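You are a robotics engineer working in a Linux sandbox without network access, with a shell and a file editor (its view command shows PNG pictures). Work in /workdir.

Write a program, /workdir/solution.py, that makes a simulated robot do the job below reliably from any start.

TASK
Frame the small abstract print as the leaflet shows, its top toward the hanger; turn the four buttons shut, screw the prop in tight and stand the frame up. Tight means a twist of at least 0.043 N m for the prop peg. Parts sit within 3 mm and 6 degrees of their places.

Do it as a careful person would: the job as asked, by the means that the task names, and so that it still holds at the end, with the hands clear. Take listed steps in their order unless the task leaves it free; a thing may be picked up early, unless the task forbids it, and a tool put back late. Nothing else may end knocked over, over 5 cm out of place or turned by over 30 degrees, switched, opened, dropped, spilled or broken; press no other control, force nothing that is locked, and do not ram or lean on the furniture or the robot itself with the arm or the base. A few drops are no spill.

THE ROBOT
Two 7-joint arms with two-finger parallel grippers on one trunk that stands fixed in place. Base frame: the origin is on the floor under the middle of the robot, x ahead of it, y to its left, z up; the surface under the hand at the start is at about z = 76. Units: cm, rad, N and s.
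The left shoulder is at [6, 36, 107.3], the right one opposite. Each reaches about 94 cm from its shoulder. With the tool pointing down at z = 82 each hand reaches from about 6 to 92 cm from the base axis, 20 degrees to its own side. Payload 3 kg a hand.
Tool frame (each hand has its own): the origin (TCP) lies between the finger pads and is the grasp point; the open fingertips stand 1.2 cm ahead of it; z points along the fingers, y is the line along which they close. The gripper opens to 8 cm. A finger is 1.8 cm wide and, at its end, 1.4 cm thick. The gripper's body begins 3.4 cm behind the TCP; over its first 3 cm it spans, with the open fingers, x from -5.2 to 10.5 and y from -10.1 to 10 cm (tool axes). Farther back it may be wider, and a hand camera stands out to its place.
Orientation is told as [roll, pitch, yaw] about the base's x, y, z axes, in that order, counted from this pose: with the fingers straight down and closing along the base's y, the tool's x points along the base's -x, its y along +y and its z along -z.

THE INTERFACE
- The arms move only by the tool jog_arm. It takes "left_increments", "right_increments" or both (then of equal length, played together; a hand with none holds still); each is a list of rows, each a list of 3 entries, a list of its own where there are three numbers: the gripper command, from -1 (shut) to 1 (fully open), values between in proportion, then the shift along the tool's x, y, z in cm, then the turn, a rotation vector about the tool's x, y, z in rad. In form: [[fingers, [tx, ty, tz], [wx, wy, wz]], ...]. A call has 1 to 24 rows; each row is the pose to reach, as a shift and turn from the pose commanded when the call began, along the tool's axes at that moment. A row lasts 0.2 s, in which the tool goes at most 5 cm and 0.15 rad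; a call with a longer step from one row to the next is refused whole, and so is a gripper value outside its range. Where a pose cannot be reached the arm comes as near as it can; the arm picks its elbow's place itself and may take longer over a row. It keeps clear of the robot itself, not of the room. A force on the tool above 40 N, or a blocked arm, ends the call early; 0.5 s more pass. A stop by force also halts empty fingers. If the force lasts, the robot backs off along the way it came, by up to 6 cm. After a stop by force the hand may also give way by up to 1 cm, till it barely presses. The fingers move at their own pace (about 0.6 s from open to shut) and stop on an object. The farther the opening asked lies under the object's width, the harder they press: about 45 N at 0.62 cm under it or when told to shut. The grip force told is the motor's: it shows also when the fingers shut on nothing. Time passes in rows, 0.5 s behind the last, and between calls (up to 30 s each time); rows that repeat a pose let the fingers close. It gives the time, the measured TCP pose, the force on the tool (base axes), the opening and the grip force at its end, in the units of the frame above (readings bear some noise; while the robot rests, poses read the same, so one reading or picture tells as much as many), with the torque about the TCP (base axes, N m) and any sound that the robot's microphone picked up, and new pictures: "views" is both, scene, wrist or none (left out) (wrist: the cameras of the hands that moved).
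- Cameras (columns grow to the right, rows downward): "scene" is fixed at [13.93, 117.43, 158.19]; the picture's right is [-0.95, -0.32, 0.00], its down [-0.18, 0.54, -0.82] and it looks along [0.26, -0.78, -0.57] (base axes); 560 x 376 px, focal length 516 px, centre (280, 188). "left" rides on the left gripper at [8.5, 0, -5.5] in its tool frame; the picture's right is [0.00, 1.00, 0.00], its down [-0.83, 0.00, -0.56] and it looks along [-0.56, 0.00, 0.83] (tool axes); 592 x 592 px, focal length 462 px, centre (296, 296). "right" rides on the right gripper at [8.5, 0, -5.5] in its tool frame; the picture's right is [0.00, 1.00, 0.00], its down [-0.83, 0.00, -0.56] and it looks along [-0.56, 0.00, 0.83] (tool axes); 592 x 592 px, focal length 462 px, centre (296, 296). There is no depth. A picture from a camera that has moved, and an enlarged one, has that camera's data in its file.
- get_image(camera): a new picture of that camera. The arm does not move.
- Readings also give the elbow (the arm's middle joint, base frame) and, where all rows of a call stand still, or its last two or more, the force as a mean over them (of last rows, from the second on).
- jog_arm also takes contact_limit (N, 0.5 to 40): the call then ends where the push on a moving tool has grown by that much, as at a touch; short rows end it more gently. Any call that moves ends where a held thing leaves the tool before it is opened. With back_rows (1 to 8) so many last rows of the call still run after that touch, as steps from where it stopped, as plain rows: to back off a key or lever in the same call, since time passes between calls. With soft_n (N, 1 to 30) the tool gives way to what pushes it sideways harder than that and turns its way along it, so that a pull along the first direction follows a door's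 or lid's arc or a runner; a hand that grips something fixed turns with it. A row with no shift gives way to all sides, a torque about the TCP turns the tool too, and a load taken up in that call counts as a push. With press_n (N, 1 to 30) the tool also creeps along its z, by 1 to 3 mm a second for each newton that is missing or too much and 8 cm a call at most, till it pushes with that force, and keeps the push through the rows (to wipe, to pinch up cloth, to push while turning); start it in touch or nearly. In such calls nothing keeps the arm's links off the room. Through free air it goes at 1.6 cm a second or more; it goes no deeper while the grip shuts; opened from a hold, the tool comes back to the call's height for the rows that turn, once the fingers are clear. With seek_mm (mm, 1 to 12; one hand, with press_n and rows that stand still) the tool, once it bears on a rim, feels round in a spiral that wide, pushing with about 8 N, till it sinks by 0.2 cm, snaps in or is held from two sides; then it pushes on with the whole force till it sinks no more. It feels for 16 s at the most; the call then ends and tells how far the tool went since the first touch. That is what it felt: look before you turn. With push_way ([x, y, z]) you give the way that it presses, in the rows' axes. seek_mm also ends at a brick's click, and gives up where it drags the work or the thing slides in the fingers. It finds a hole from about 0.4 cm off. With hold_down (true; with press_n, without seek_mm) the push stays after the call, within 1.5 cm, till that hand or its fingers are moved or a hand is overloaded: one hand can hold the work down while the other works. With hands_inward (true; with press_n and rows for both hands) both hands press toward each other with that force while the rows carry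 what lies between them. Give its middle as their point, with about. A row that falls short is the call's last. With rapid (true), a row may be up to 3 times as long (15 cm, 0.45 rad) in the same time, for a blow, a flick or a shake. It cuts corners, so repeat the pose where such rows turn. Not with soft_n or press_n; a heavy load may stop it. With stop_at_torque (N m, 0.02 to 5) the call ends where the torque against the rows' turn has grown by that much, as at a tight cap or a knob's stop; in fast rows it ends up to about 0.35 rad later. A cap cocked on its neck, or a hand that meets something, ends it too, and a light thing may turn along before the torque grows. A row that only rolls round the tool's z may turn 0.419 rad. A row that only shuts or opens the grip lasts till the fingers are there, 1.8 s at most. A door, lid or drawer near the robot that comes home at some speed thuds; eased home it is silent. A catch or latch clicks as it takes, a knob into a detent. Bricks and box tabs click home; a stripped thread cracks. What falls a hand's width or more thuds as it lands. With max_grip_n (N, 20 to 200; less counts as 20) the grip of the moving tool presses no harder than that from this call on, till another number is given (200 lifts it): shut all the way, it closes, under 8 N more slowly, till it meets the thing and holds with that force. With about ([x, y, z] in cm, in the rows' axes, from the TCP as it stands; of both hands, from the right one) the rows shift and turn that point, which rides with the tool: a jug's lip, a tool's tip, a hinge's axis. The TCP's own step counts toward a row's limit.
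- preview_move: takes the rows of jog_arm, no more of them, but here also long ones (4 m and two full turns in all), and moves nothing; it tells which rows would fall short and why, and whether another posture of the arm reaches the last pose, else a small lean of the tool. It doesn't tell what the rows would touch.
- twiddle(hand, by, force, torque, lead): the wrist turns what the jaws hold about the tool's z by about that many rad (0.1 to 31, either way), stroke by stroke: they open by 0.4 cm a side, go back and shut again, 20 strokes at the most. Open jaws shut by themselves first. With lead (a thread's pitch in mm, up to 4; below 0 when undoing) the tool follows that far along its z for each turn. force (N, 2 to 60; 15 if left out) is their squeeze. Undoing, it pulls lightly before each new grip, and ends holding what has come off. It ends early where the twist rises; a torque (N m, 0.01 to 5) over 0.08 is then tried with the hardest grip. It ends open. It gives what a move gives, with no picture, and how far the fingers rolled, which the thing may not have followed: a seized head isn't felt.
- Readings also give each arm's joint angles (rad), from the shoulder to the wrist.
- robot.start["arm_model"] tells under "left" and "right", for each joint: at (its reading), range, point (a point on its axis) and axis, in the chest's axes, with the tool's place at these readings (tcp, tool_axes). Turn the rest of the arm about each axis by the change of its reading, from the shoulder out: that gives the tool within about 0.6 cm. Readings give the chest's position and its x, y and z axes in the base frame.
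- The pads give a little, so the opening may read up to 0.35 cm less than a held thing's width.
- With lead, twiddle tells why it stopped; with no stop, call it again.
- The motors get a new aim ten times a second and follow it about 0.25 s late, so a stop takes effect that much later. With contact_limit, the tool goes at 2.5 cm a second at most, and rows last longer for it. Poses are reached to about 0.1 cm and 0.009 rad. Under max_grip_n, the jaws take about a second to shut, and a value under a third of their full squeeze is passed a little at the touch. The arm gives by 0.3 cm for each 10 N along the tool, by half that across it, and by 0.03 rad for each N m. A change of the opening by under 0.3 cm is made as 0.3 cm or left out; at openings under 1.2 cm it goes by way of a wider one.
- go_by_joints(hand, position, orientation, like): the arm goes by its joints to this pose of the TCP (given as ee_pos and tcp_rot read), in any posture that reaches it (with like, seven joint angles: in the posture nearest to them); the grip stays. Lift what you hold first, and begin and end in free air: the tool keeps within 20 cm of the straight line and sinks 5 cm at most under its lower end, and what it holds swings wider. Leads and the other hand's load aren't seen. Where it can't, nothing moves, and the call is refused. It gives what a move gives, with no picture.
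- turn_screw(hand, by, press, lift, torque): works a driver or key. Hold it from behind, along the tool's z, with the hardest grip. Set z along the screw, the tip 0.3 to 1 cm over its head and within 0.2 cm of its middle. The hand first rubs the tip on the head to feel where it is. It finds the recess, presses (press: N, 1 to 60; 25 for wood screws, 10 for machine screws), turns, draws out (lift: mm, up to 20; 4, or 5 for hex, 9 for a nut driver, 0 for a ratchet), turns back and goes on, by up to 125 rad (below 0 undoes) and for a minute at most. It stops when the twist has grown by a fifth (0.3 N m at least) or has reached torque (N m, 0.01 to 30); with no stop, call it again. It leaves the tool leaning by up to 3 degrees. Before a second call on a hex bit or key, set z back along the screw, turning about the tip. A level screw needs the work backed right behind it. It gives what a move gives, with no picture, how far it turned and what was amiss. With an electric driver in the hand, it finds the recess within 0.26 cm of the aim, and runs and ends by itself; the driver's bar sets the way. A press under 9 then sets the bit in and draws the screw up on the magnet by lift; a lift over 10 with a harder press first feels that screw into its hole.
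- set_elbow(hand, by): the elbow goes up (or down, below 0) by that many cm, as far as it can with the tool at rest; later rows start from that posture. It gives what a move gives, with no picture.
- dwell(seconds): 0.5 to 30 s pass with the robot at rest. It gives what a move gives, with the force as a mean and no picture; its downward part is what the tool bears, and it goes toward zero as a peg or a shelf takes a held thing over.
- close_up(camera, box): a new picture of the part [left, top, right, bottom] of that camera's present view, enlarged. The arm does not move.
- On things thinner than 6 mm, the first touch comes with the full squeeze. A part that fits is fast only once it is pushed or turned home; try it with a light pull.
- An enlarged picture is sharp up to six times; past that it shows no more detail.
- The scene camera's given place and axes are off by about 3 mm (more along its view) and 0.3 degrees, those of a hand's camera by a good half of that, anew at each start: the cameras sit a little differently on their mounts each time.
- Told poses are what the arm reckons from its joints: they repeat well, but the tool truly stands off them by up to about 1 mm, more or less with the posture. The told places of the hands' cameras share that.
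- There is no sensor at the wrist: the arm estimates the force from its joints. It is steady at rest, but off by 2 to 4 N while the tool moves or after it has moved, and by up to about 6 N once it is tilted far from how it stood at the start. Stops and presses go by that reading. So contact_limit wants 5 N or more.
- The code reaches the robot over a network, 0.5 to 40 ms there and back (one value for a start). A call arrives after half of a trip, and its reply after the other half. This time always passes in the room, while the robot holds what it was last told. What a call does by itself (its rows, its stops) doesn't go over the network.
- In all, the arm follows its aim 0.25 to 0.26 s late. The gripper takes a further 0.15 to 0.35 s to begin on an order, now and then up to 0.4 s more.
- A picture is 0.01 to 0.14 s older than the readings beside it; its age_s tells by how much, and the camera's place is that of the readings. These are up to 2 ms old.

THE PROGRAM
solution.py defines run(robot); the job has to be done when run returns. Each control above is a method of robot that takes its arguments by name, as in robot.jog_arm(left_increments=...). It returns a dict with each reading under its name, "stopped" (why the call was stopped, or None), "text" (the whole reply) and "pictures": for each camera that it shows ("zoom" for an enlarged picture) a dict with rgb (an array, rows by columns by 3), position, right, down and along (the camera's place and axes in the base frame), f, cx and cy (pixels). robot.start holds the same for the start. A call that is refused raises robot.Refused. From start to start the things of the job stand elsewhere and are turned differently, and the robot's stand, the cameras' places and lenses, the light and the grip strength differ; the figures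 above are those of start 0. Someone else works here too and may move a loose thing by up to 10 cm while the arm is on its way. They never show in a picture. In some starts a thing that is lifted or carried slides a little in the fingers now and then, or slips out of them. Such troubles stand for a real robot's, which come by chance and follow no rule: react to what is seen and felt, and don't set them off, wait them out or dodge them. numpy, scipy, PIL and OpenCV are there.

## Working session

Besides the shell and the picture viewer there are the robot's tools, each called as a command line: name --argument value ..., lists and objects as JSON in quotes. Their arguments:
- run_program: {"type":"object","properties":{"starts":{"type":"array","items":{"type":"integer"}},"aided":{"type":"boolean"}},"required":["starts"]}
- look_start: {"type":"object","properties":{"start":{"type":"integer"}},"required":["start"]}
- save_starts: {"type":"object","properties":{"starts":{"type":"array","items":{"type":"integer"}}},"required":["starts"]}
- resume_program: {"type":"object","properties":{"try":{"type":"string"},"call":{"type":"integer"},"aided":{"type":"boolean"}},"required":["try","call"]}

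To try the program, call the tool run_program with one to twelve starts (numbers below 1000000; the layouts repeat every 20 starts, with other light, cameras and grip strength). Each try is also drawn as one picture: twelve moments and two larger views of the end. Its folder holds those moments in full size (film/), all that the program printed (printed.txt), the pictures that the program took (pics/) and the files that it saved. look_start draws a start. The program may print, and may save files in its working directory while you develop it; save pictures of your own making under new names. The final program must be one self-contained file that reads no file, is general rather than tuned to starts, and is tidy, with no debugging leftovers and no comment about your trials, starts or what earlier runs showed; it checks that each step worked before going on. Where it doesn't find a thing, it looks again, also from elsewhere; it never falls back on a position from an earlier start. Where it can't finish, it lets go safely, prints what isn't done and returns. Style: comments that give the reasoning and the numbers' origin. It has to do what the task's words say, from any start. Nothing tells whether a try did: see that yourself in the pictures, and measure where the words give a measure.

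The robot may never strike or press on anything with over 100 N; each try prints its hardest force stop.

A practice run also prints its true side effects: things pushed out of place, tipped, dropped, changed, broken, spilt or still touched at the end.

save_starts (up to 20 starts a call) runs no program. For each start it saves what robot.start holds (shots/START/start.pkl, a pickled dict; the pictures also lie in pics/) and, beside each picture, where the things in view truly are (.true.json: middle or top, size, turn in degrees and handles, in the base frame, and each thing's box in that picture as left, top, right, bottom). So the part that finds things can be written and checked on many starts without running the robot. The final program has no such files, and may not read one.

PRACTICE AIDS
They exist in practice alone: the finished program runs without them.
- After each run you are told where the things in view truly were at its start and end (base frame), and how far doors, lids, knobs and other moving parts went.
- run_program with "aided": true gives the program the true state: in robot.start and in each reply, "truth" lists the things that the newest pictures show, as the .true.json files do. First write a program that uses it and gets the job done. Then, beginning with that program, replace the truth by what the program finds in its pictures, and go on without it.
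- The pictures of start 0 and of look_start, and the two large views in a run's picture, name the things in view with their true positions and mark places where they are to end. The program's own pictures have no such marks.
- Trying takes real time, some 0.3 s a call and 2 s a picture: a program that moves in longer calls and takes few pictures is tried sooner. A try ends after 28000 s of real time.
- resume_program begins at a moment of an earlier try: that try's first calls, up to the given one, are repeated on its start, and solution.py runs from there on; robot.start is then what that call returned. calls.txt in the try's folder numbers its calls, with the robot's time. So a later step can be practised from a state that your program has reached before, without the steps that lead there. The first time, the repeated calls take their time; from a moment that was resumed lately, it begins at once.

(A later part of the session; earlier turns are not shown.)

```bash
        hand.go(hand.aim.shifted(Z * 10))

    def pull_frame(self):
        """Draw the frame forward, with the fingertips behind its near rail, to where it will have room to stand."""
        x, y = self.bench
        # The right hand brings backing and peg, so it has to reach the boss. Under x = 35 the elbows fold too tightly.
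        goal = max(min(x, self.right.farthest(y, REACH - 2) - BOSS), x - 7, 35)
        for _ in range(3):
            if self.frame.p[0] < goal + 1.5:
                return
            # The fingers, 1.8 cm wide, go down 4 mm clear of the rail.
            hook = tool_down(self.frame([0.9 + 0.4 - REBATE[0], 0, self.seat + TIP]), self.frame.yaw)
            way = X * (goal - self.frame.p[0])
            hand = self.hand_for(hook.p, hook.p + way)
            self.park(self.other(hand))
            hand.asked = 8
            hand.go(hook.shifted(Z * 8), hook.shifted(Z))
            hand.move(hook.shifted(-Z * 0.1), step=0.3)
            hand.move(hand.aim.shifted(way - X * 0.4), step=1)
            hand.go(hand.aim.shifted(X * 0.2 + Z * 10))
            self.frame = self.frame.shifted(way)
            self.inspect_frame(hand)
        raise Trouble("the frame could not be drawn forward")

    # ------------------------------------------------------------ taking a plate by its edge
    def draw(self, hand, plate, way):
        """Slide the plate over its rails with both fingertips on its face. Aimed 1.5 mm low, they press with 5 N."""
        touch = tool_down(plate([0, 1, TIP - 0.15]), plate.yaw - math.pi / 2)
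        hand.asked = 7.5    # so that each finger is over a rail
        if not hand.move(touch.shifted(Z * 8), touch.shifted(Z * 0.8)):
            hand.move(touch, touch.shifted(way), step=0.3)
        hand.go(hand.aim.shifted(Z * 8))

    def pinch_up(self, hand, plate, overlap, camera):
        """Close on the plate's left edge from aslant, one pad under it, and raise that edge till the pads lie flat."""
        inward = -plate.R[:, 1]
        edge = plate([0, PLATE[1], -THICK])
        up = inward * math.sin(PINCH_PITCH) + Z * math.cos(PINCH_PITCH)
        gap = slant_gap(PINCH_PITCH, overlap)
        # Of 7 mm to spare, 5.5 are under the plate: the upper tip has to land first, or the lower pad shoves the plate away.
        hand.asked = gap + 0.7
        start = under_edge(edge - up * 0.55, inward, PINCH_PITCH, hand.asked, overlap, camera)
        back = -start.R[:, 2]
        if camera @ X > 0:
            # The wrist has the room to turn half round only clockwise, and to turn back only with joint 5 near zero.
            hand.go(tool_down(start.p + Z * 18, -math.pi / 2))
            hand.swing(start.shifted(back * 3 + Z * 8), [-0.2, 0.7, 0.9, 2.6, 0, -0.1, -2.6])
        hand.go(start.shifted(back * 3 + Z * 8), start.shifted(back * 3))
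        if hand.follow([start.shifted(back * d) for d in (2, 1.2, 0.6, 0.2, 0)], contact_limit=12):
            return False
        hand.jaws(0, max_grip_n=HARD)
        if hand.read("opening") < gap / 2:
            return False
        radius = PLATE[1] + RAIL_END    # the plate tips about the rails' far ends

        def rolled(s):
            tilt, pitch = CARRY_TILT * s, PINCH_PITCH + (CARRY_TILT - PINCH_PITCH) * s
            at = edge + radius * (Z * math.sin(tilt) + inward * (1 - math.cos(tilt)))
            return under_edge(at, inward, pitch, slant_gap(pitch - tilt, overlap), overlap, camera)
        if not hand.follow([rolled(s) for s in np.linspace(0, 1, 21)[1:]]):
            hand.move(hand.aim.shifted(Z * 5), step=1.5)
        return hand.holds(THICK)

    def pick_by_edge(self, part, aside, camera, overlap):
        """Pinch the plate at the middle of its left edge, once it has been drawn to where there is room for that."""
        hand, first = self.left, None
        for attempt in range(1, 17):
            self.unwind(hand)
            plate = self.measure_plate(hand, part, aside)
            if first is None or not close(plate, first, 5, deg(20)):    # farther than a failed pinch can shove it
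                first = plate
            # The gripper's body has to clear the frame, and the lower finger the board's end. At this pitch,
            # each mm of bite takes 2 mm of overhang. Every fourth round the plate is tried where it lies.
            x, y, _ = self.frame.inv()(plate(BODY_CORNER))
            forward = np.clip(x + FRAME[0] + BODY_ROOM, 0, 3) if abs(y) < FRAME[1] + 8 else 0
            outward = 2 * (overlap - BITE) - first.inv()(plate.p)[1]
            if attempt % 4 and (forward > 0.6 or not -0.4 < outward < 0.3):
                self.draw(hand, plate, plate.R @ [-forward, outward, 0])
            elif self.pinch_up(hand, plate, overlap, camera):
                return
            else:
                hand.jaws(3)
                hand.go(hand.aim.shifted(-hand.aim.R[:, 2] * 3))
                hand.go(tool_down(hand.aim.p + Z * 10, -math.pi / 2 * (camera @ X > 0)))
        raise Trouble(f"the {part.name} could not be picked up")

    def turn_over(self, hand):
        """Roll the plate half round. With the fingers pointing down the wrist has the room for that."""
        x, y = hand.aim.p[:2]
        over = turn(hand.aim.R[:, 2], math.pi) @ hand.aim.R
        hand.go(tool_down([x, y, TABLE + 26], -math.pi / 2))    # the plate hangs 13 cm down, and the peg stands 9 cm high
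        self.unwind(hand)
        hand.go(Pose([max(x, NEAREST + 3), self.frame.p[1] + 10, TABLE + 30], over))

    # ------------------------------------------------------------ putting a plate in
    def in_hand(self, hand, model, held):
        """How the plate lies in the hand, as the other hand sees it."""
        watcher = self.other(hand)
        for _ in range(3):
            view, found = self.picture(watcher), []
            for reach in (0.8, 2):
                plate, hits = fit(view, model, hand.pose * held, reach, deg(5) * reach, PINCHED)
                # The gripper hides up to half of a plate, and the pane shows only against the table. A piece of
                # an end and a long side place it. Had it slid farther than the pads are long, it would be gone.
                end, side = hits.reshape(2, 2).max(1)
                if end >= 0.3 and side >= 0.5 and np.linalg.norm((plate * held.inv()).p - hand.pose.p) < 1.5:
                    found.append((hits.mean() - 0.1 * reach, hand.pose.inv() * plate))
            if found:
                return max(found, key=lambda candidate: candidate[0])[1], view
            watcher.move(watcher.aim.shifted([3, 2 * watcher.side, 0]))
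        raise Trouble("the plate does not show in the hand")

    def line_up(self, hand, model, place, held):
        """Bring the plate to the place, within half of its 1 mm of play lengthwise and at its corners.

        The arm sticks on tiny moves, so it corrects by coming anew from above; and the plate may slide between
        the pads at any time, so each round ends with a look. Returns how the plate rides on the aim, and that look.
        """
        bias = in_plane(0, 0, 0)
        for _ in range(6):
            aim = place * bias * held.inv()
            hand.go(aim.shifted(Z * 1.5), aim, aim, step=1)
            lag = place.inv() * hand.pose * held
            bias = in_plane(-0.6 * lag.p[0], 0, -0.6 * lag.yaw) * bias    # only part of the arm's lag repeats
            held, view = self.in_hand(hand, model, held)
            miss = place.inv() * hand.pose * held
            if abs(miss.p[0]) < 0.045 and abs(miss.yaw) < deg(0.35) and np.linalg.norm(miss.p[1:]) < 0.25:
                break
        return hand.aim.inv() * place * Pose([0, *miss.p[1:]]), view

    def offer_up(self, hand, model, tilt, held, check=None):
        """Carry the tilted plate to 5 mm over the frame's back, under the other hand's eye. Returns how it rides on the aim.

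        Its low edge keeps 5 mm from the rebate's right wall, so that only its place lengthwise has to be exact.
        """
        start = hand.aim
        for _ in range(3):
            self.watch_frame(self.other(hand))
            high = entering(self.frame, self.seat, tilt, 0.5, 6) * held.inv()
            between = Pose([max(start.p[0], NEAREST), high.p[1], max(high.p[2], start.p[2])], high.R)
            hand.go(between, high)
            held, view = self.in_hand(hand, model, held)
            if check:
                check(view, hand.pose * held)
            if still_there(view, self.frame):
                riding, view = self.line_up(hand, model, entering(self.frame, self.seat, tilt, 0.45, 0.5 - self.seat), held)
                if still_there(view, self.frame):
                    return riding
            hand.go(high, between, start)
        raise Trouble("the frame does not stay in its place")

    def lay_in(self, model, overlap, check=None):
        """Set the pinched plate's low edge in the rebate, let it down on the lower finger, and draw that out."""
        hand, seat, tilted = self.left, self.seat, Pose([0, 0, 0], turn(X, CARRY_TILT))
        held = under_edge(tilted([0, PLATE[1], -THICK]), -Y, CARRY_TILT, THICK, overlap, -X).inv() * tilted
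        held = self.offer_up(hand, model, CARRY_TILT, held, check)
        hand.move(*[entering(self.frame, seat, CARRY_TILT, gap, 0.1) * held.inv() for gap in (0.45, 0.2)], step=0.3)
        hand.jaws(1.5)
        inward = -self.frame.R[:, 1]
        along, overlap = self.frame.inv()(hand.aim.p)[0], TIP - held([0, PLATE[1], -THICK])[2]

        def lowered(tilt, pitch, opening, overlap):
            edge = entering(self.frame, seat, tilt, THICK * math.sin(tilt), 0)([along, PLATE[1], -THICK])
            return under_edge(edge, inward, pitch, opening, overlap, -X)
        # The hand steepens, to keep its body off the table, and opens, to keep the upper finger off the plate. The steep
        # pad also urges the plate against the far wall. It ends with the 1.35 cm thick finger 2.5 mm over the frame.
        end_pitch, end_overlap = deg(70), 0.7
        end_tilt = math.asin((0.25 + 1.35 * math.cos(end_pitch) + end_overlap * math.sin(end_pitch) - seat) / (2 * PLATE[1]))
        stages = np.linspace([CARRY_TILT - deg(3), CARRY_TILT, 1.5, overlap], [end_tilt, end_pitch, 9.5, end_overlap], 17)[1:]
        stages[:, 2] = np.minimum(stages[:, 2], 5.5)
        hand.follow([lowered(*stage) for stage in stages], stages[:, 2])
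        hand.move(hand.aim.shifted(-inward * 1.0), step=0.15)
        hand.go(hand.aim.shifted(Z * 4))

    def feel(self, hand, x):
        """How far over its seat the top plate lies at x, felt with the open fingertips near its two sides."""
        seat = self.seat
        touch = tool_down(self.frame([x, 0, seat + TIP]), self.frame.yaw)
        hand.asked = 7.6    # the tips then come down on the mount's border, not in its window
        across = Pose([*hand.aim.p[:2], touch.p[2] + 2.5 - seat], hand.aim.R)
        hand.go(across, touch.shifted(Z * (2 - seat)), touch.shifted(Z * (0.6 - seat)))
        # It goes down in steps of 1 mm, then of half that, and 1 mm past the seat at the most: 3 N on the pane.
        heights = np.r_[np.arange(0.5 - seat, 0.2, -0.1), np.arange(0.2, -0.11, -0.05)]
        hand.follow([touch.shifted(Z * z) for z in heights], contact_limit=6)
        return hand.pose.p[2] - touch.p[2]

    def settle(self, hand, part):
        """Check that the plate lies flat on its seat. One that has caught on the rim is 3 mm or more high, and is rubbed in."""
        self.laid += 1
        for _ in range(4):
            ends = min(4.5, hand.farthest(self.frame.p[1], REACH) - self.frame.p[0]), -4.5    # short of the boss
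            seated = all(self.feel(hand, x) < 0.18 for x in ends)
            if not seated:
                rub = [hand.aim.shifted(self.frame.R @ [dx, dy, 0]) for dx, dy in ((0, -0.3), (-0.4, -0.3), (0.4, -0.3), (0, 0.2))]
                hand.move(*rub, step=0.15, press_n=5)
            hand.go(hand.aim.shifted(Z * 10))
            if seated:
                return
            # The frame may also have shifted, so that a finger has felt its rail.
            self.park(self.other(hand))
            self.inspect_frame(hand)
        raise Trouble(f"the {part.name} does not lie flat in the frame")

    # ------------------------------------------------------------ the four plates
    def put_pane(self):
        # It is looked at from the front right, which keeps the hand away from the tall things behind it.
        self.pick_by_edge(THE_PANE, (-12, -12), -X, BITE)
        self.lay_in(cool_edges, BITE)
        self.settle(self.left, THE_PANE)

    def put_mount(self):
        """The mount is held across its border, one finger through the window, and lightly, since it is card."""
        hand, seat, tilt = self.left, self.seat, deg(9)
        border = PLATE[1] - WINDOW[1]
        self.unwind(hand)
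        for _ in range(3):
            mount = self.measure_plate(hand, THE_MOUNT)
            # Close before the shoulder the elbow cannot fold enough, so there the wrist is kept farther out.
            near = np.interp(mount.p[0], [31, 39], [1, 0])
            at = [2.7 * near, PLATE[1] - border / 2, TIP - THICK - 0.25 + 0.17 * near]    # the tips 2.5 mm under the card
            grip = mount * Pose(at, turn(Y, deg(12) * near) @ DOWN)
            hand.asked = 3.2
            hand.go(grip.shifted(Z * 8), grip.shifted(Z * 1.5))
            hand.take(grip, border, 8, LIGHT)
            hand.move(grip.shifted(Z * 6), step=1.5)
            if hand.holds(border):
                break
        else:
            raise Trouble("the window mount could not be picked up")
        held = self.offer_up(hand, mount_edges, tilt, grip.inv() * mount)
        # The low edge goes in and up to the wall; then the held one comes down till the outer finger is 2 mm over the frame.
        low = math.asin((0.45 - seat) / (2 * PLATE[1]))
        stages = (tilt, 0.4, 0.1), (tilt, 0.05, 0.1), (low, 0, 0.05)
        hand.move(*[entering(self.frame, seat, *stage) * held.inv() for stage in stages], step=0.25)
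        hand.jaws(3.2)
        hand.go(hand.aim.shifted(Z * 3))
        self.settle(hand, THE_MOUNT)

    def put_print(self):
        """The print lies face up with its top away from the robot: a half roll brings it face down, top to the hanger."""
        self.park(self.right)
        self.pick_by_edge(THE_PRINT, (0, 8), X, DEEP_BITE)    # it slips from the pinch more easily than the pane
        self.turn_over(self.left)
        self.lay_in(plain_edges, DEEP_BITE, check_arrow)
        self.settle(self.left, THE_PRINT)

    def put_backing(self):
        """The backing is held by its boss, so it can be laid right down."""
        hand, seat, tilt = self.right, self.seat, deg(5)
        self.park(self.left)
        self.watch_frame(hand)
        self.pull_frame()
        self.park(self.left)
        for _ in range(3):
            backing = self.measure_plate(hand, THE_BACKING)
            grip = tool_down(backing([BOSS, 0, TIP + 0.25]), backing.yaw)
            hand.asked = 4
            hand.go(grip.shifted(Z * 9), grip.shifted(Z * 1.5))
            hand.take(grip, 2 * BOSS_RADIUS, 8)
            hand.move(grip.shifted(Z * 5), step=1.5)
            if hand.holds(2 * BOSS_RADIUS):
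                break
        else:
            raise Trouble("the backing could not be picked up")
        held = self.offer_up(hand, backing_edges, tilt, grip.inv() * backing)
        # The low edge goes in, nudges the wall to be sure of it, backs off, and the plate is pressed flat.
        stages = (tilt, 0.4, 0), (tilt, -0.05, 0), (tilt, 0.05, 0), (0, 0.05, -0.1)
        hand.move(*[entering(self.frame, seat, *stage) * held.inv() for stage in stages], step=0.2)
        hand.jaws(4)
        hand.go(hand.aim.shifted(Z * 3))
        self.settle(hand, THE_BACKING)

    # ------------------------------------------------------------ the buttons
    def turn_buttons(self):
        """A quarter turn brings a button from along its rail to square across it. Each is checked against the frame's heading."""
        buttons = [np.array([*BUTTON * [end, side], 0]) for side in (-1, 1) for end in (1, -1)]
        hand = self.hand_for(*self.frame(buttons))
        self.park(self.right)
        self.park(self.left)
        self.inspect_frame(hand)
        for button in buttons:
            angle = 0.0
            for _ in range(3):
                heading = self.turn_button(hand, button, angle)
                self.inspect_frame(hand)
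                angle = angle if heading is None else wrap(heading - self.frame.yaw)
                if angle > deg(90 - 6):    # the task's tolerance
                    break
            else:
                raise Trouble("a button could not be turned shut")
        self.park(hand)

    def turn_button(self, hand, button, angle):
        """Turn the button by its tab from angle to square across the rail. Returns the tab's heading, if it was held."""
        pivot, yaw = self.frame(button), self.frame.yaw + angle
        back = -math.pi if hand is self.left else 0    # the left wrist has little room anticlockwise
        # The tips stay 5.5 mm over the frame, above the button's flat foot.
        grip = tool_down(pivot - turn(Z, yaw) @ X * TAB * np.sign(button[1]) + Z * (0.55 + TIP), yaw + back)
        between = tool_down(grip.p + Z * 12, yaw + back / 2)
        hand.asked = 2.0
        hand.go(between, grip.shifted(Z * 4), grip.shifted(Z * 1.2))
        heading = None
        if hand.take(grip, THICK, 10):
            # The button is stiff enough to swing the frame, so the frame is pressed on the table through it. The arm
            # gives 3 mm for 10 N; most of the push is made that way first, so that press_n does not overshoot.
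            pushed = grip.shifted(-Z * 0.4)
            hand.move(pushed, step=0.2)
            # The pads and the wrist give by 2 degrees.
            hand.follow([pushed] * 3 + [pushed.turned(Z, a, pivot) for a in np.linspace(0, deg(92) - angle, 14)], press_n=18)
            hand.aim = hand.pose
            heading = Pose(pivot, hand.pose.R @ DOWN).yaw - back
        # The push is taken back before the fingers open.
        hand.follow([hand.aim.shifted(Z * 0.7)] * 4, [hand.asked] * 3 + [2.0])
        hand.go(hand.aim.shifted(Z * 4), between)
        return heading

    # ------------------------------------------------------------ the peg
    def pick_peg(self, hand):
        """Take the peg by its top. The jaws centre it one way, so the camera looks along that way, to see the other."""
        foot = np.array([*self.places[THE_BACKING.name](PEG_PLACE)[:2], PEG_FOOT])
        hand.asked = 8
        # Close looks to take it alternate with wide ones to find it again.
        for reach, distance in ((3, 1), (SEARCH, 2), (3, 1), (SEARCH, 2.5), (3, 1)):
            view = self.look(hand, foot + [0, -11 * distance, PEG_LENGTH + 14 * distance], foot + Z * 5, Y)
            peg, share = find_peg(view, foot, reach)
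            if share < 0.8:
                continue
            foot[:2] = peg.p[:2]
            if distance > 1:
                continue
            grip = Pose(peg(Z * (PEG_LENGTH - 1)), turn(Y, math.asin(peg.R[0, 2])) @ DOWN)
            up = -grip.R[:, 2]
            hand.asked = 4
            hand.go(grip.shifted(up * 6), grip.shifted(up * 2.5))
            hand.take(grip, 2 * PEG_RADIUS, 8)
            hand.follow([grip.shifted(up * d) for d in (0.25, 0.5, 0.75, 1, 2, 3, 4, 5, 6, 7)])    # slowly, lest it bind
            if hand.holds(2 * PEG_RADIUS):
                return Pose(Z * (PEG_LENGTH - 1), DOWN)
            hand.asked = 8
        raise Trouble("the peg could not be picked up")

    def peg_miss(self, held):
        """The way from the peg's tip to the hole. Each camera sees both, and gives the part of it across its view."""
        boss, rows, sizes = Pose(self.frame([BOSS, 0, BOSS_TOP])), [], []
        for hand in (self.left, self.right):
            view = self.picture(hand)
            hole, rim = fit(view, boss_edges, boss, 0.6, 0, ROUND)
            peg, shank = fit(view, shank_edges, self.right.pose * held, 0.6, 0, GRIPPED)
            if rim.mean() < 0.5 or shank.mean() < 0.5:
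                return None
            rows.append(unit(np.cross(Z, view.camera.p - hole.p))[:2])
            sizes.append(rows[-1] @ (hole.p - peg.p)[:2])
        return np.r_[np.linalg.solve(rows, sizes), 0]

    def enter_peg(self, hand, held):
        """Line the peg up 1.2 cm over the boss and set it in the hole's mouth. Returns whether it is there."""
        self.watch_frame(self.left)
        # Turned by 15 degrees, the gripper's wide body does not hide the peg from the left camera.
        over = Pose(self.frame([BOSS, 0, BOSS_HEIGHT + 1.2]), turn(Z, -deg(15))) * held.inv()
        hand.go(Pose([*over.p[:2], hand.aim.p[2]], over.R))
        # The mouth guides the tip in from 1.5 mm off; the first rounds ask for better than that.
        for allowed in np.linspace(0.06, 0.15, 8):
            hand.go(over.shifted(Z * 1.5), over, over, step=1)
            miss = self.peg_miss(held)
            if miss is not None and np.linalg.norm(miss) < allowed:
                hand.go(over.shifted(-Z * 1.0), step=0.3)
                hand.follow([hand.aim] * 8, press_n=7)
                hand.aim = hand.pose
                miss = self.peg_miss(held)
                # In the hole's mouth the tip stands 2 mm under the boss's top.
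                sunk = self.frame.inv()((hand.pose * held).p)[2] < BOSS_TOP - 0.08
                if sunk and (miss is None or np.linalg.norm(miss) < 0.25):
                    return True
            if miss is None:
                return False
            over = over.shifted(miss * 0.8)
        return False

    def screw_in_peg(self):
        hand = self.right
        held = self.pick_peg(hand)
        clear = hand.aim
        for _ in range(3):
            if self.enter_peg(hand, held):
                break
            hand.go(Pose([*hand.aim.p[:2], clear.p[2]], hand.aim.R), clear)
        else:
            raise Trouble("the peg did not find its hole")
        # The thread has a pitch of 1 mm and about four turns. 0.065 N m is half as much again as is asked.
        # It counts as tight when a fresh grip meets that twist within half a radian.
        for _ in range(5):
            reply = self.cell.call("twiddle", hand=hand.name, by=16, force=20, torque=0.065, lead=1.0)
            hand.aim, hand.asked = hand.pose, hand.read("opening")
            if reply["stopped"] and reply["fingers rolled"] < 0.5:
                break
        else:
            raise Trouble("the peg did not come tight")
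        hand.jaws(4)
        hand.go(hand.aim.shifted(Z * 8), step=2)
        self.park(hand)

    # ------------------------------------------------------------ standing the frame up
    def tip_up(self):
        """Roll the frame onto its left rail by the peg, till the right hand can take the other rail by its faces.

        Sideways, because the pads then lie square to the load and nothing twists the peg. Returns the frame's
        pose and the right hand's grip on it, or None with the frame laid down again.
        """
        left, right = self.left, self.right
        self.watch_frame(left)
        self.park(left)
        foot = level(*self.frame(CORNER)[:2], TABLE, self.frame.yaw)
        on_peg = Pose([BOSS, 0, PEG_TOP - 2.6], DOWN)    # as low as it goes with the peg's top clear of the gripper's body
        grip = self.frame * on_peg
        left.asked = 4
        left.go(grip.shifted(Z * 12), grip.shifted(Z * 4))
        if left.take(grip, 2 * PEG_RADIUS, 8):
            # Aimed 1 mm low, the left rail keeps to the table all along.
            arc = [raised(foot.shifted(-Z * 0.1 * s), 0, HANDOVER * s) * on_peg for s in np.linspace(0, 1, 17)]
            taken = not left.follow(arc[1:]) and self.take_rail(foot, on_peg)
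            if taken:
                return taken
            self.park(right)
            left.follow(arc[::-1])
        left.jaws(4)
        left.go(left.aim.shifted(Z * 12))
        return None

    def take_rail(self, foot, on_peg):
        """Held 2 cm from its top right corner, the frame has its weight right between the hand and its foot."""
        right = self.right
        on_rail = Pose([2 - FRAME[0], 0.6 - FRAME[1], -FRAME_DEPTH / 2], np.array([-X, Z, Y]).T)    # pads on the rail alone
        grip = raised(foot, 0, HANDOVER) * on_rail
        back = -grip.R[:, 2]
        right.asked = 8
        right.go(grip.shifted(back * 10 + Z * 8 + X * max(NEAREST + 3 - grip.p[0], 0)), grip.shifted(back * 7))
        # The peg gives a little between the pads, so the frame lags behind the hand; the picture tells by how much.
        lags = [Pose(on_peg.p, turn(X, lag)) * Pose(-on_peg.p) for lag in np.radians(np.arange(-3, 10, 0.5))]
        tilted, share = best_supported(self.picture(right), flank_edges, [self.left.pose * on_peg.inv() * lag for lag in lags])
        if share < 0.3:    # the fingers hide part of the rail, but not that much
            return None
        grip = tilted * on_rail
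        right.go(grip.shifted(back * 3))
        if right.take(grip, FRAME_DEPTH, 10):
            return tilted, on_rail
        right.jaws(8)
        right.go(grip.shifted(back * 7))
        return None

    def set_upright(self, tilted, on_rail):
        """Swing the frame up on its bottom left corner till it leans on the peg. Returns whether it is seen to stand."""
        left, right = self.left, self.right
        left.jaws(4)
        left.go(left.aim.shifted(-left.aim.R[:, 2] * 5))
        left.move(left.aim.shifted([-4, 6, 12]), self.home(left))
        x, y = tilted(CORNER)[:2]
        roll = math.acos(tilted.R[2, 2])
        # The peg has to end short of the leaflet, and the wrist, 7 cm beyond the foot and 36 to its right, within reach.
        end = min(x, self.bench[0] + 10, right.farthest(y - 36, REACH - 5) - 7)
        # The roll is gone by the time that the frame is 60 degrees up, and the foot then travels 2 mm over the table.
        path = [raised(level(x + (end - x) * s, y, TABLE + 0.2 * s, tilted.yaw * (1 - s)), STANDING * s, roll * max(1 - 1.8 * s, 0))
                for s in np.linspace(0, 1, 37)]
        right.follow([frame * on_rail for frame in path])
        right.move(right.aim.shifted(-Z * 0.2), step=0.1)
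        right.follow([right.aim] * 3, [2.6, 3.2, 8])    # slowly at first, so that it sinks back on the peg
        right.go(right.aim.shifted(-right.aim.R[:, 2] * 8), step=1.5)
        stands = [raised(level(end + d, y, TABLE, 0), STANDING + deg(1), 0) for d in np.arange(-1.5, 1.6, 0.15)]
        share = best_supported(self.picture(right), flank_edges, stands)[1]
        right.go(right.aim.shifted(Z * 10 - Y * 5))
        self.park(right)
        return share > 0.3

    def stand_up(self):
        for _ in range(4):
            taken = self.tip_up()
            if taken and self.set_upright(*taken):
                return
        raise Trouble("the frame could not be stood up")

    def let_go(self):
        """Set down whatever a hand holds, right where it is, and take the hands away."""
        for hand in (self.right, self.left):
            hand.aim = hand.pose
            if hand.loaded:
                hand.move(hand.aim.shifted(Z * (TABLE + 2 - hand.aim.p[2])), step=0.25, contact_limit=5)
                hand.jaws(hand.read("opening") + 1.5)
            hand.move(hand.aim.shifted(Z * max(TABLE + 30 - hand.aim.p[2], 0)), step=2)
            self.park(hand)


def run(robot):
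    job = Job(robot)
    steps = [("finding the parts", job.survey), ("laying the frame ready", job.place_frame), ("the pane", job.put_pane),
             ("the window mount", job.put_mount), ("the print", job.put_print), ("the backing", job.put_backing),
             ("the buttons", job.turn_buttons), ("the peg", job.screw_in_peg), ("standing the frame up", job.stand_up)]
    slips = 0
    while steps:
        try:
            steps[0][1]()
            steps.pop(0)
        except (Trouble, robot.Refused, ValueError) as trouble:    # a fit to a senseless picture raises ValueError
            job.let_go()
            slips += 1
            # After a slip the step begins anew, by looking for its part.
            if not isinstance(trouble, Lost) or slips > 3:
                print(f"Stopped: {trouble}. Not done: {', '.join(name for name, _ in steps)}.")
                return
    print("The print is framed and the frame stands.")
E
python3 - <<'E'
d=open('/workdir/dev/dbg.py').read()
d=d.replace("NOTE.append('pm%.2f'%np.linalg.norm(r))","NOTE.append('pm%.2f'%np.linalg.norm(r) if r is not None else 'pmNONE')")
d=d.replace("if n not in('follow','move','go','jaws',","if n not in('follow','move','go','take','jaws',").replace("{'feel','screw_in_peg','trial'}","{'feel','screw_in_peg','enter_peg','trial'}")
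open('/workdir/dev/dbg.py','w').write(d)
E
cat > dev/lint.py <<'E'
import ast,re,builtins,symtable
s=open('/workdir/solution.py').read(); t=ast.parse(s)
words=re.findall(r'[A-Za-z_]\w*',re.sub(r'#.*','',s))
top=set()
for n in t.body:
    if isinstance(n,(ast.FunctionDef,ast.ClassDef)): top.add(n.name)
    elif isinstance(n,ast.Assign):
        top|={x.id for tg in n.targets for x in ast.walk(tg) if isinstance(x,ast.Name)}
    elif isinstance(n,(ast.Import,ast.ImportFrom)): top|={a.asname or a.name for a in n.names}
for n in sorted(top|{f.name for f in ast.walk(t) if isinstance(f,ast.FunctionDef)}):
    if words.count(n)<2 and not n.startswith('__'): print('unused',n)
def walk(tab):
    for x in tab.get_symbols():
        if x.is_global() and x.get_name() not in top and not hasattr(builtins,x.get_name()): print('undefined',tab.get_name(),x.get_name())
    for c in tab.get_children(): walk(c)
walk(symtable.symtable(s,'s','exec'))
for f in ast.walk(t):
    if isinstance(f,ast.FunctionDef):
        st={x.id for x in ast.walk(f) if isinstance(x,ast.Name) and isinstance(x.ctx,ast.Store)}|{a.arg for a in f.args.args}
        ld={x.id for x in ast.walk(f) if isinstance(x,ast.Name) and isinstance(x.ctx,ast.Load)}
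        if st-ld-{'_','self'}: print('local unused',f.name,st-ld-{'_','self'})
attrs=set(re.findall(r'self\.(\w+)\(',s))-{f.name for f in ast.walk(t) if isinstance(f,ast.FunctionDef)}
print('self calls not methods:',attrs); print('lines',s.count('\n'),'longest',max(map(len,s.split('\n'))))
E
dev/b.sh final; python3 dev/lint.py; grep -n "self.go(\|self.holds\|self.farthest" solution.py
```

```text
local unused backing_edges {'eye'}
self calls not methods: {'frame'}
lines 1271 longest 132
202:        return self.holds(width)
```

```bash
cd /workdir && wc -l src/*.py solution.py && cat dev/b.sh && cat src/a_core.py
```

```text
   216 src/a_core.py
   336 src/b_vision.py
   719 src/c_steps.py
  1271 solution.py
  2542 total
#!/bin/sh
# usage: b.sh [extra dev file]   (dev build);  b.sh final
cd /workdir
if [ "$1" = final ]; then cat src/*.py > solution.py
elif [ -n "$1" ]; then cat src/*.py dev/dbg.py dev/$1.py > solution.py
else cat src/*.py dev/dbg.py > solution.py; fi
python3 -m py_compile solution.py
"""Frame the small abstract print, shut the four buttons, screw in the prop and stand the frame up.

The order is the leaflet's: into the frame, which lies face down, go the pane, the window mount, the print
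(face down, its arrow toward the hanger) and the backing; then come the buttons and the prop peg.

The plates have 1 mm of play a side, which is less than the cameras' told places are good for. So each hand
camera is first calibrated on the frame. Each part is measured, by fitting its edges to a picture, just before
it is taken, and the free hand watches a carried part and the frame together while the two are lined up.
Each step is checked by the opening, by touch or in a picture, and is done again if it has not worked.

Lengths are in cm and angles in rad, in the base frame unless said otherwise.
"""
import math
from collections import namedtuple

import cv2
import numpy as np
from scipy.optimize import least_squares
from scipy.spatial.transform import Rotation

# ---------------------------------------------------------------- the robot
# These figures are from the robot's description.
X, Y, Z = np.eye(3)
DOWN = np.diag([-1.0, 1.0, -1.0])            # tool axes at roll = pitch = yaw = 0
CAMERA_AT = np.array([8.5, 0.0, -5.5])       # hand camera in the tool frame; below, its right, down and along
CAMERA_AXES = np.array([[0, 1, 0], [-0.8274, 0, -0.5616], [-0.5616, 0, 0.8274]]).T
SHOULDER_X, SHOULDER_Y = 6, 36
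TIP = 1.2                                    # the fingertips stand this far ahead of the TCP
HARD, LIGHT = 200, 20                        # N: the two ends of max_grip_n
MOST_ROWS = 24

deg = math.radians


class Trouble(Exception):
    """A step did not work; the message says which."""


class Lost(Trouble):
    """The thing in the hand has slipped out of it."""


def unit(v):
    return np.asarray(v, float) / np.linalg.norm(v)


def turn(axis, angle):
    return Rotation.from_rotvec(unit(axis) * angle).as_matrix()


def rotvec(R):
    return Rotation.from_matrix(R).as_rotvec()


def wrap(angle, period=2 * math.pi):
    return (angle + period / 2) % period - period / 2


class Pose:
    """A rigid placement: origin p, axes in the columns of R. Called with points, it places them."""

    def __init__(self, p, R=np.eye(3)):
        self.p, self.R = np.array(p, float), np.array(R, float)

    def __call__(self, points):
        return np.asarray(points, float) @ self.R.T + self.p

    def __mul__(self, other):
        return Pose(self(other.p), self.R @ other.R)

    def inv(self):
        return Pose(-self.R.T @ self.p, self.R.T)

    def shifted(self, d):
        return Pose(self.p + d, self.R)

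    def turned(self, axis, angle, about):
        Q = turn(axis, angle)
        return Pose(about + Q @ (self.p - about), Q @ self.R)

    @property
    def yaw(self):
        return math.atan2(self.R[1, 0], self.R[0, 0])


def nudge(v):
    """The pose of a shift v[:3] and a rotation vector v[3:]."""
    return Pose(v[:3], Rotation.from_rotvec(v[3:]).as_matrix())


def level(x, y, z, yaw):
    return Pose([x, y, z], turn(Z, yaw))


def in_plane(x, y, yaw):
    return level(x, y, 0, yaw)


def flat(pose, z):
    return level(*pose.p[:2], z, pose.yaw)


def close(a, b, shift, angle):
    return np.linalg.norm(a.p - b.p) < shift and np.linalg.norm(rotvec(a.R.T @ b.R)) < angle


def line(a, b, step):
    """Poses from a (left out) to b, in steps within what a row allows (5 cm, 0.15 rad)."""
    w = rotvec(b.R @ a.R.T)
    n = max(1, math.ceil(np.linalg.norm(b.p - a.p) / step), math.ceil(np.linalg.norm(w) / 0.13))
    return [Pose(a.p + (b.p - a.p) * s, Rotation.from_rotvec(w * s).as_matrix() @ a.R) for s in np.arange(1, n + 1) / n]


def tool_down(point, yaw):
    return Pose(point, turn(Z, yaw) @ DOWN)


def camera_pose(eye, target, down=X):
    """The tool pose that puts its camera at eye, looking at target, with the picture's down toward `down`."""
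    along = unit(np.subtract(target, eye))
    down = unit(down - along * (down @ along))
    R = np.array([np.cross(down, along), down, along]).T @ CAMERA_AXES.T
    return Pose(np.asarray(eye) - R @ CAMERA_AT, R)


class Hand:
    """One arm with its gripper and camera."""

    def __init__(self, cell, name):
        self.cell, self.name = cell, name
        self.side = 1 if name == "left" else -1
        # Rows count from the commanded pose, so that is kept. `asked` is the opening that the next rows will ask for.
        self.aim, self.asked = self.pose, self.read("opening")
        self.mount_error = Pose([0, 0, 0])    # the true camera in the told camera's axes

    def read(self, key):
        return self.cell.last[f"{self.name}_{key}"]

    @property
    def pose(self):
        return Pose(self.read("ee_pos"), Rotation.from_euler("xyz", self.read("tcp_rot")).as_matrix() @ DOWN)

    @property
    def loaded(self):
        """Told to shut, the fingers are still apart. The thinnest part reads 0.2 between the pads."""
        return self.asked == 0 and self.read("opening") > 0.1

    def holds(self, width):
        """The opening fits a part of that width. The pads give, so it may read a good deal less."""
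        return width * 0.5 < self.read("opening") < width + 0.25

    def farthest(self, y, radius):
        """The x at which a point at y lies that far from the shoulder."""
        return SHOULDER_X + math.sqrt(radius ** 2 - (y - SHOULDER_Y * self.side) ** 2)

    def follow(self, poses, openings=None, **options):
        """Go through the poses, one row each. Returns why the arm stopped early, or None."""
        openings = [self.asked] * len(poses) if openings is None else openings
        for i in range(0, len(poses), MOST_ROWS):
            batch = list(zip(poses, openings))[i:i + MOST_ROWS]
            steps = [(self.aim.inv() * pose, opening) for pose, opening in batch]
            rows = [[float(np.clip(opening / 4 - 1, -1, 1)), step.p.tolist(), rotvec(step.R).tolist()] for step, opening in steps]
            reply = self.cell.call("jog_arm", **{f"{self.name}_increments": rows}, **options)
            self.aim, self.asked = batch[-1]
            if reply["stopped"] or "out of reach" in reply["text"]:
                self.aim = self.pose
                return reply["stopped"] or "out of reach"
        return None

    def move(self, *goals, step=4.0, **options):
        """Go to the goals in turn, in straight lines and by at most `step` a row."""
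        return self.follow([q for a, b in zip((self.aim,) + goals, goals) for q in line(a, b, step)], **options)

    def go(self, *goals, step=4.0):
        """Move through free air, where a stop or a pose out of reach is trouble."""
        loaded = self.loaded
        stopped = self.move(*goals, step=step)
        if loaded and not self.loaded:
            raise Lost(f"a part slipped out of the {self.name} hand")
        if stopped:
            raise Trouble(f"the {self.name} arm did not get to {goals[-1].p.round(1)}: {stopped}")
        # A free arm comes within 1 mm and 0.009 rad of its aim. If it is farther off, a stop or a press has moved the aim.
        if not close(self.aim, self.pose, 0.15, 0.012):
            self.aim = self.pose

    def swing(self, goal, like):
        """Go to the goal by the joints, in the posture nearest to `like`."""
        try:
            reply = self.cell.call("go_by_joints", hand=self.name, position=goal.p.tolist(), like=like,
                                   orientation=Rotation.from_matrix(goal.R @ DOWN).as_euler("xyz").tolist())
            self.aim = self.pose if reply["stopped"] else goal
        except self.cell.robot.Refused:
            pass    # nothing has moved, and the next rows go on from the posture that it has

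    def jaws(self, opening, **options):
        return self.follow([self.aim], [opening], **options)

    def take(self, grip, width, limit, force=HARD):
        """Go the last bit to the grip slowly and shut, unless the fingers land on something with `limit` newtons."""
        if not self.move(grip, step=0.4, contact_limit=limit):
            self.jaws(0, max_grip_n=force)
        return self.holds(width)


class Cell:
    """The robot and its newest readings."""

    def __init__(self, robot):
        self.robot, self.last = robot, robot.start
        self.left, self.right = Hand(self, "left"), Hand(self, "right")

    def call(self, name, **arguments):
        reply = getattr(self.robot, name)(**arguments)
        if "left_ee_pos" in reply:
            self.last = reply
        return reply
```

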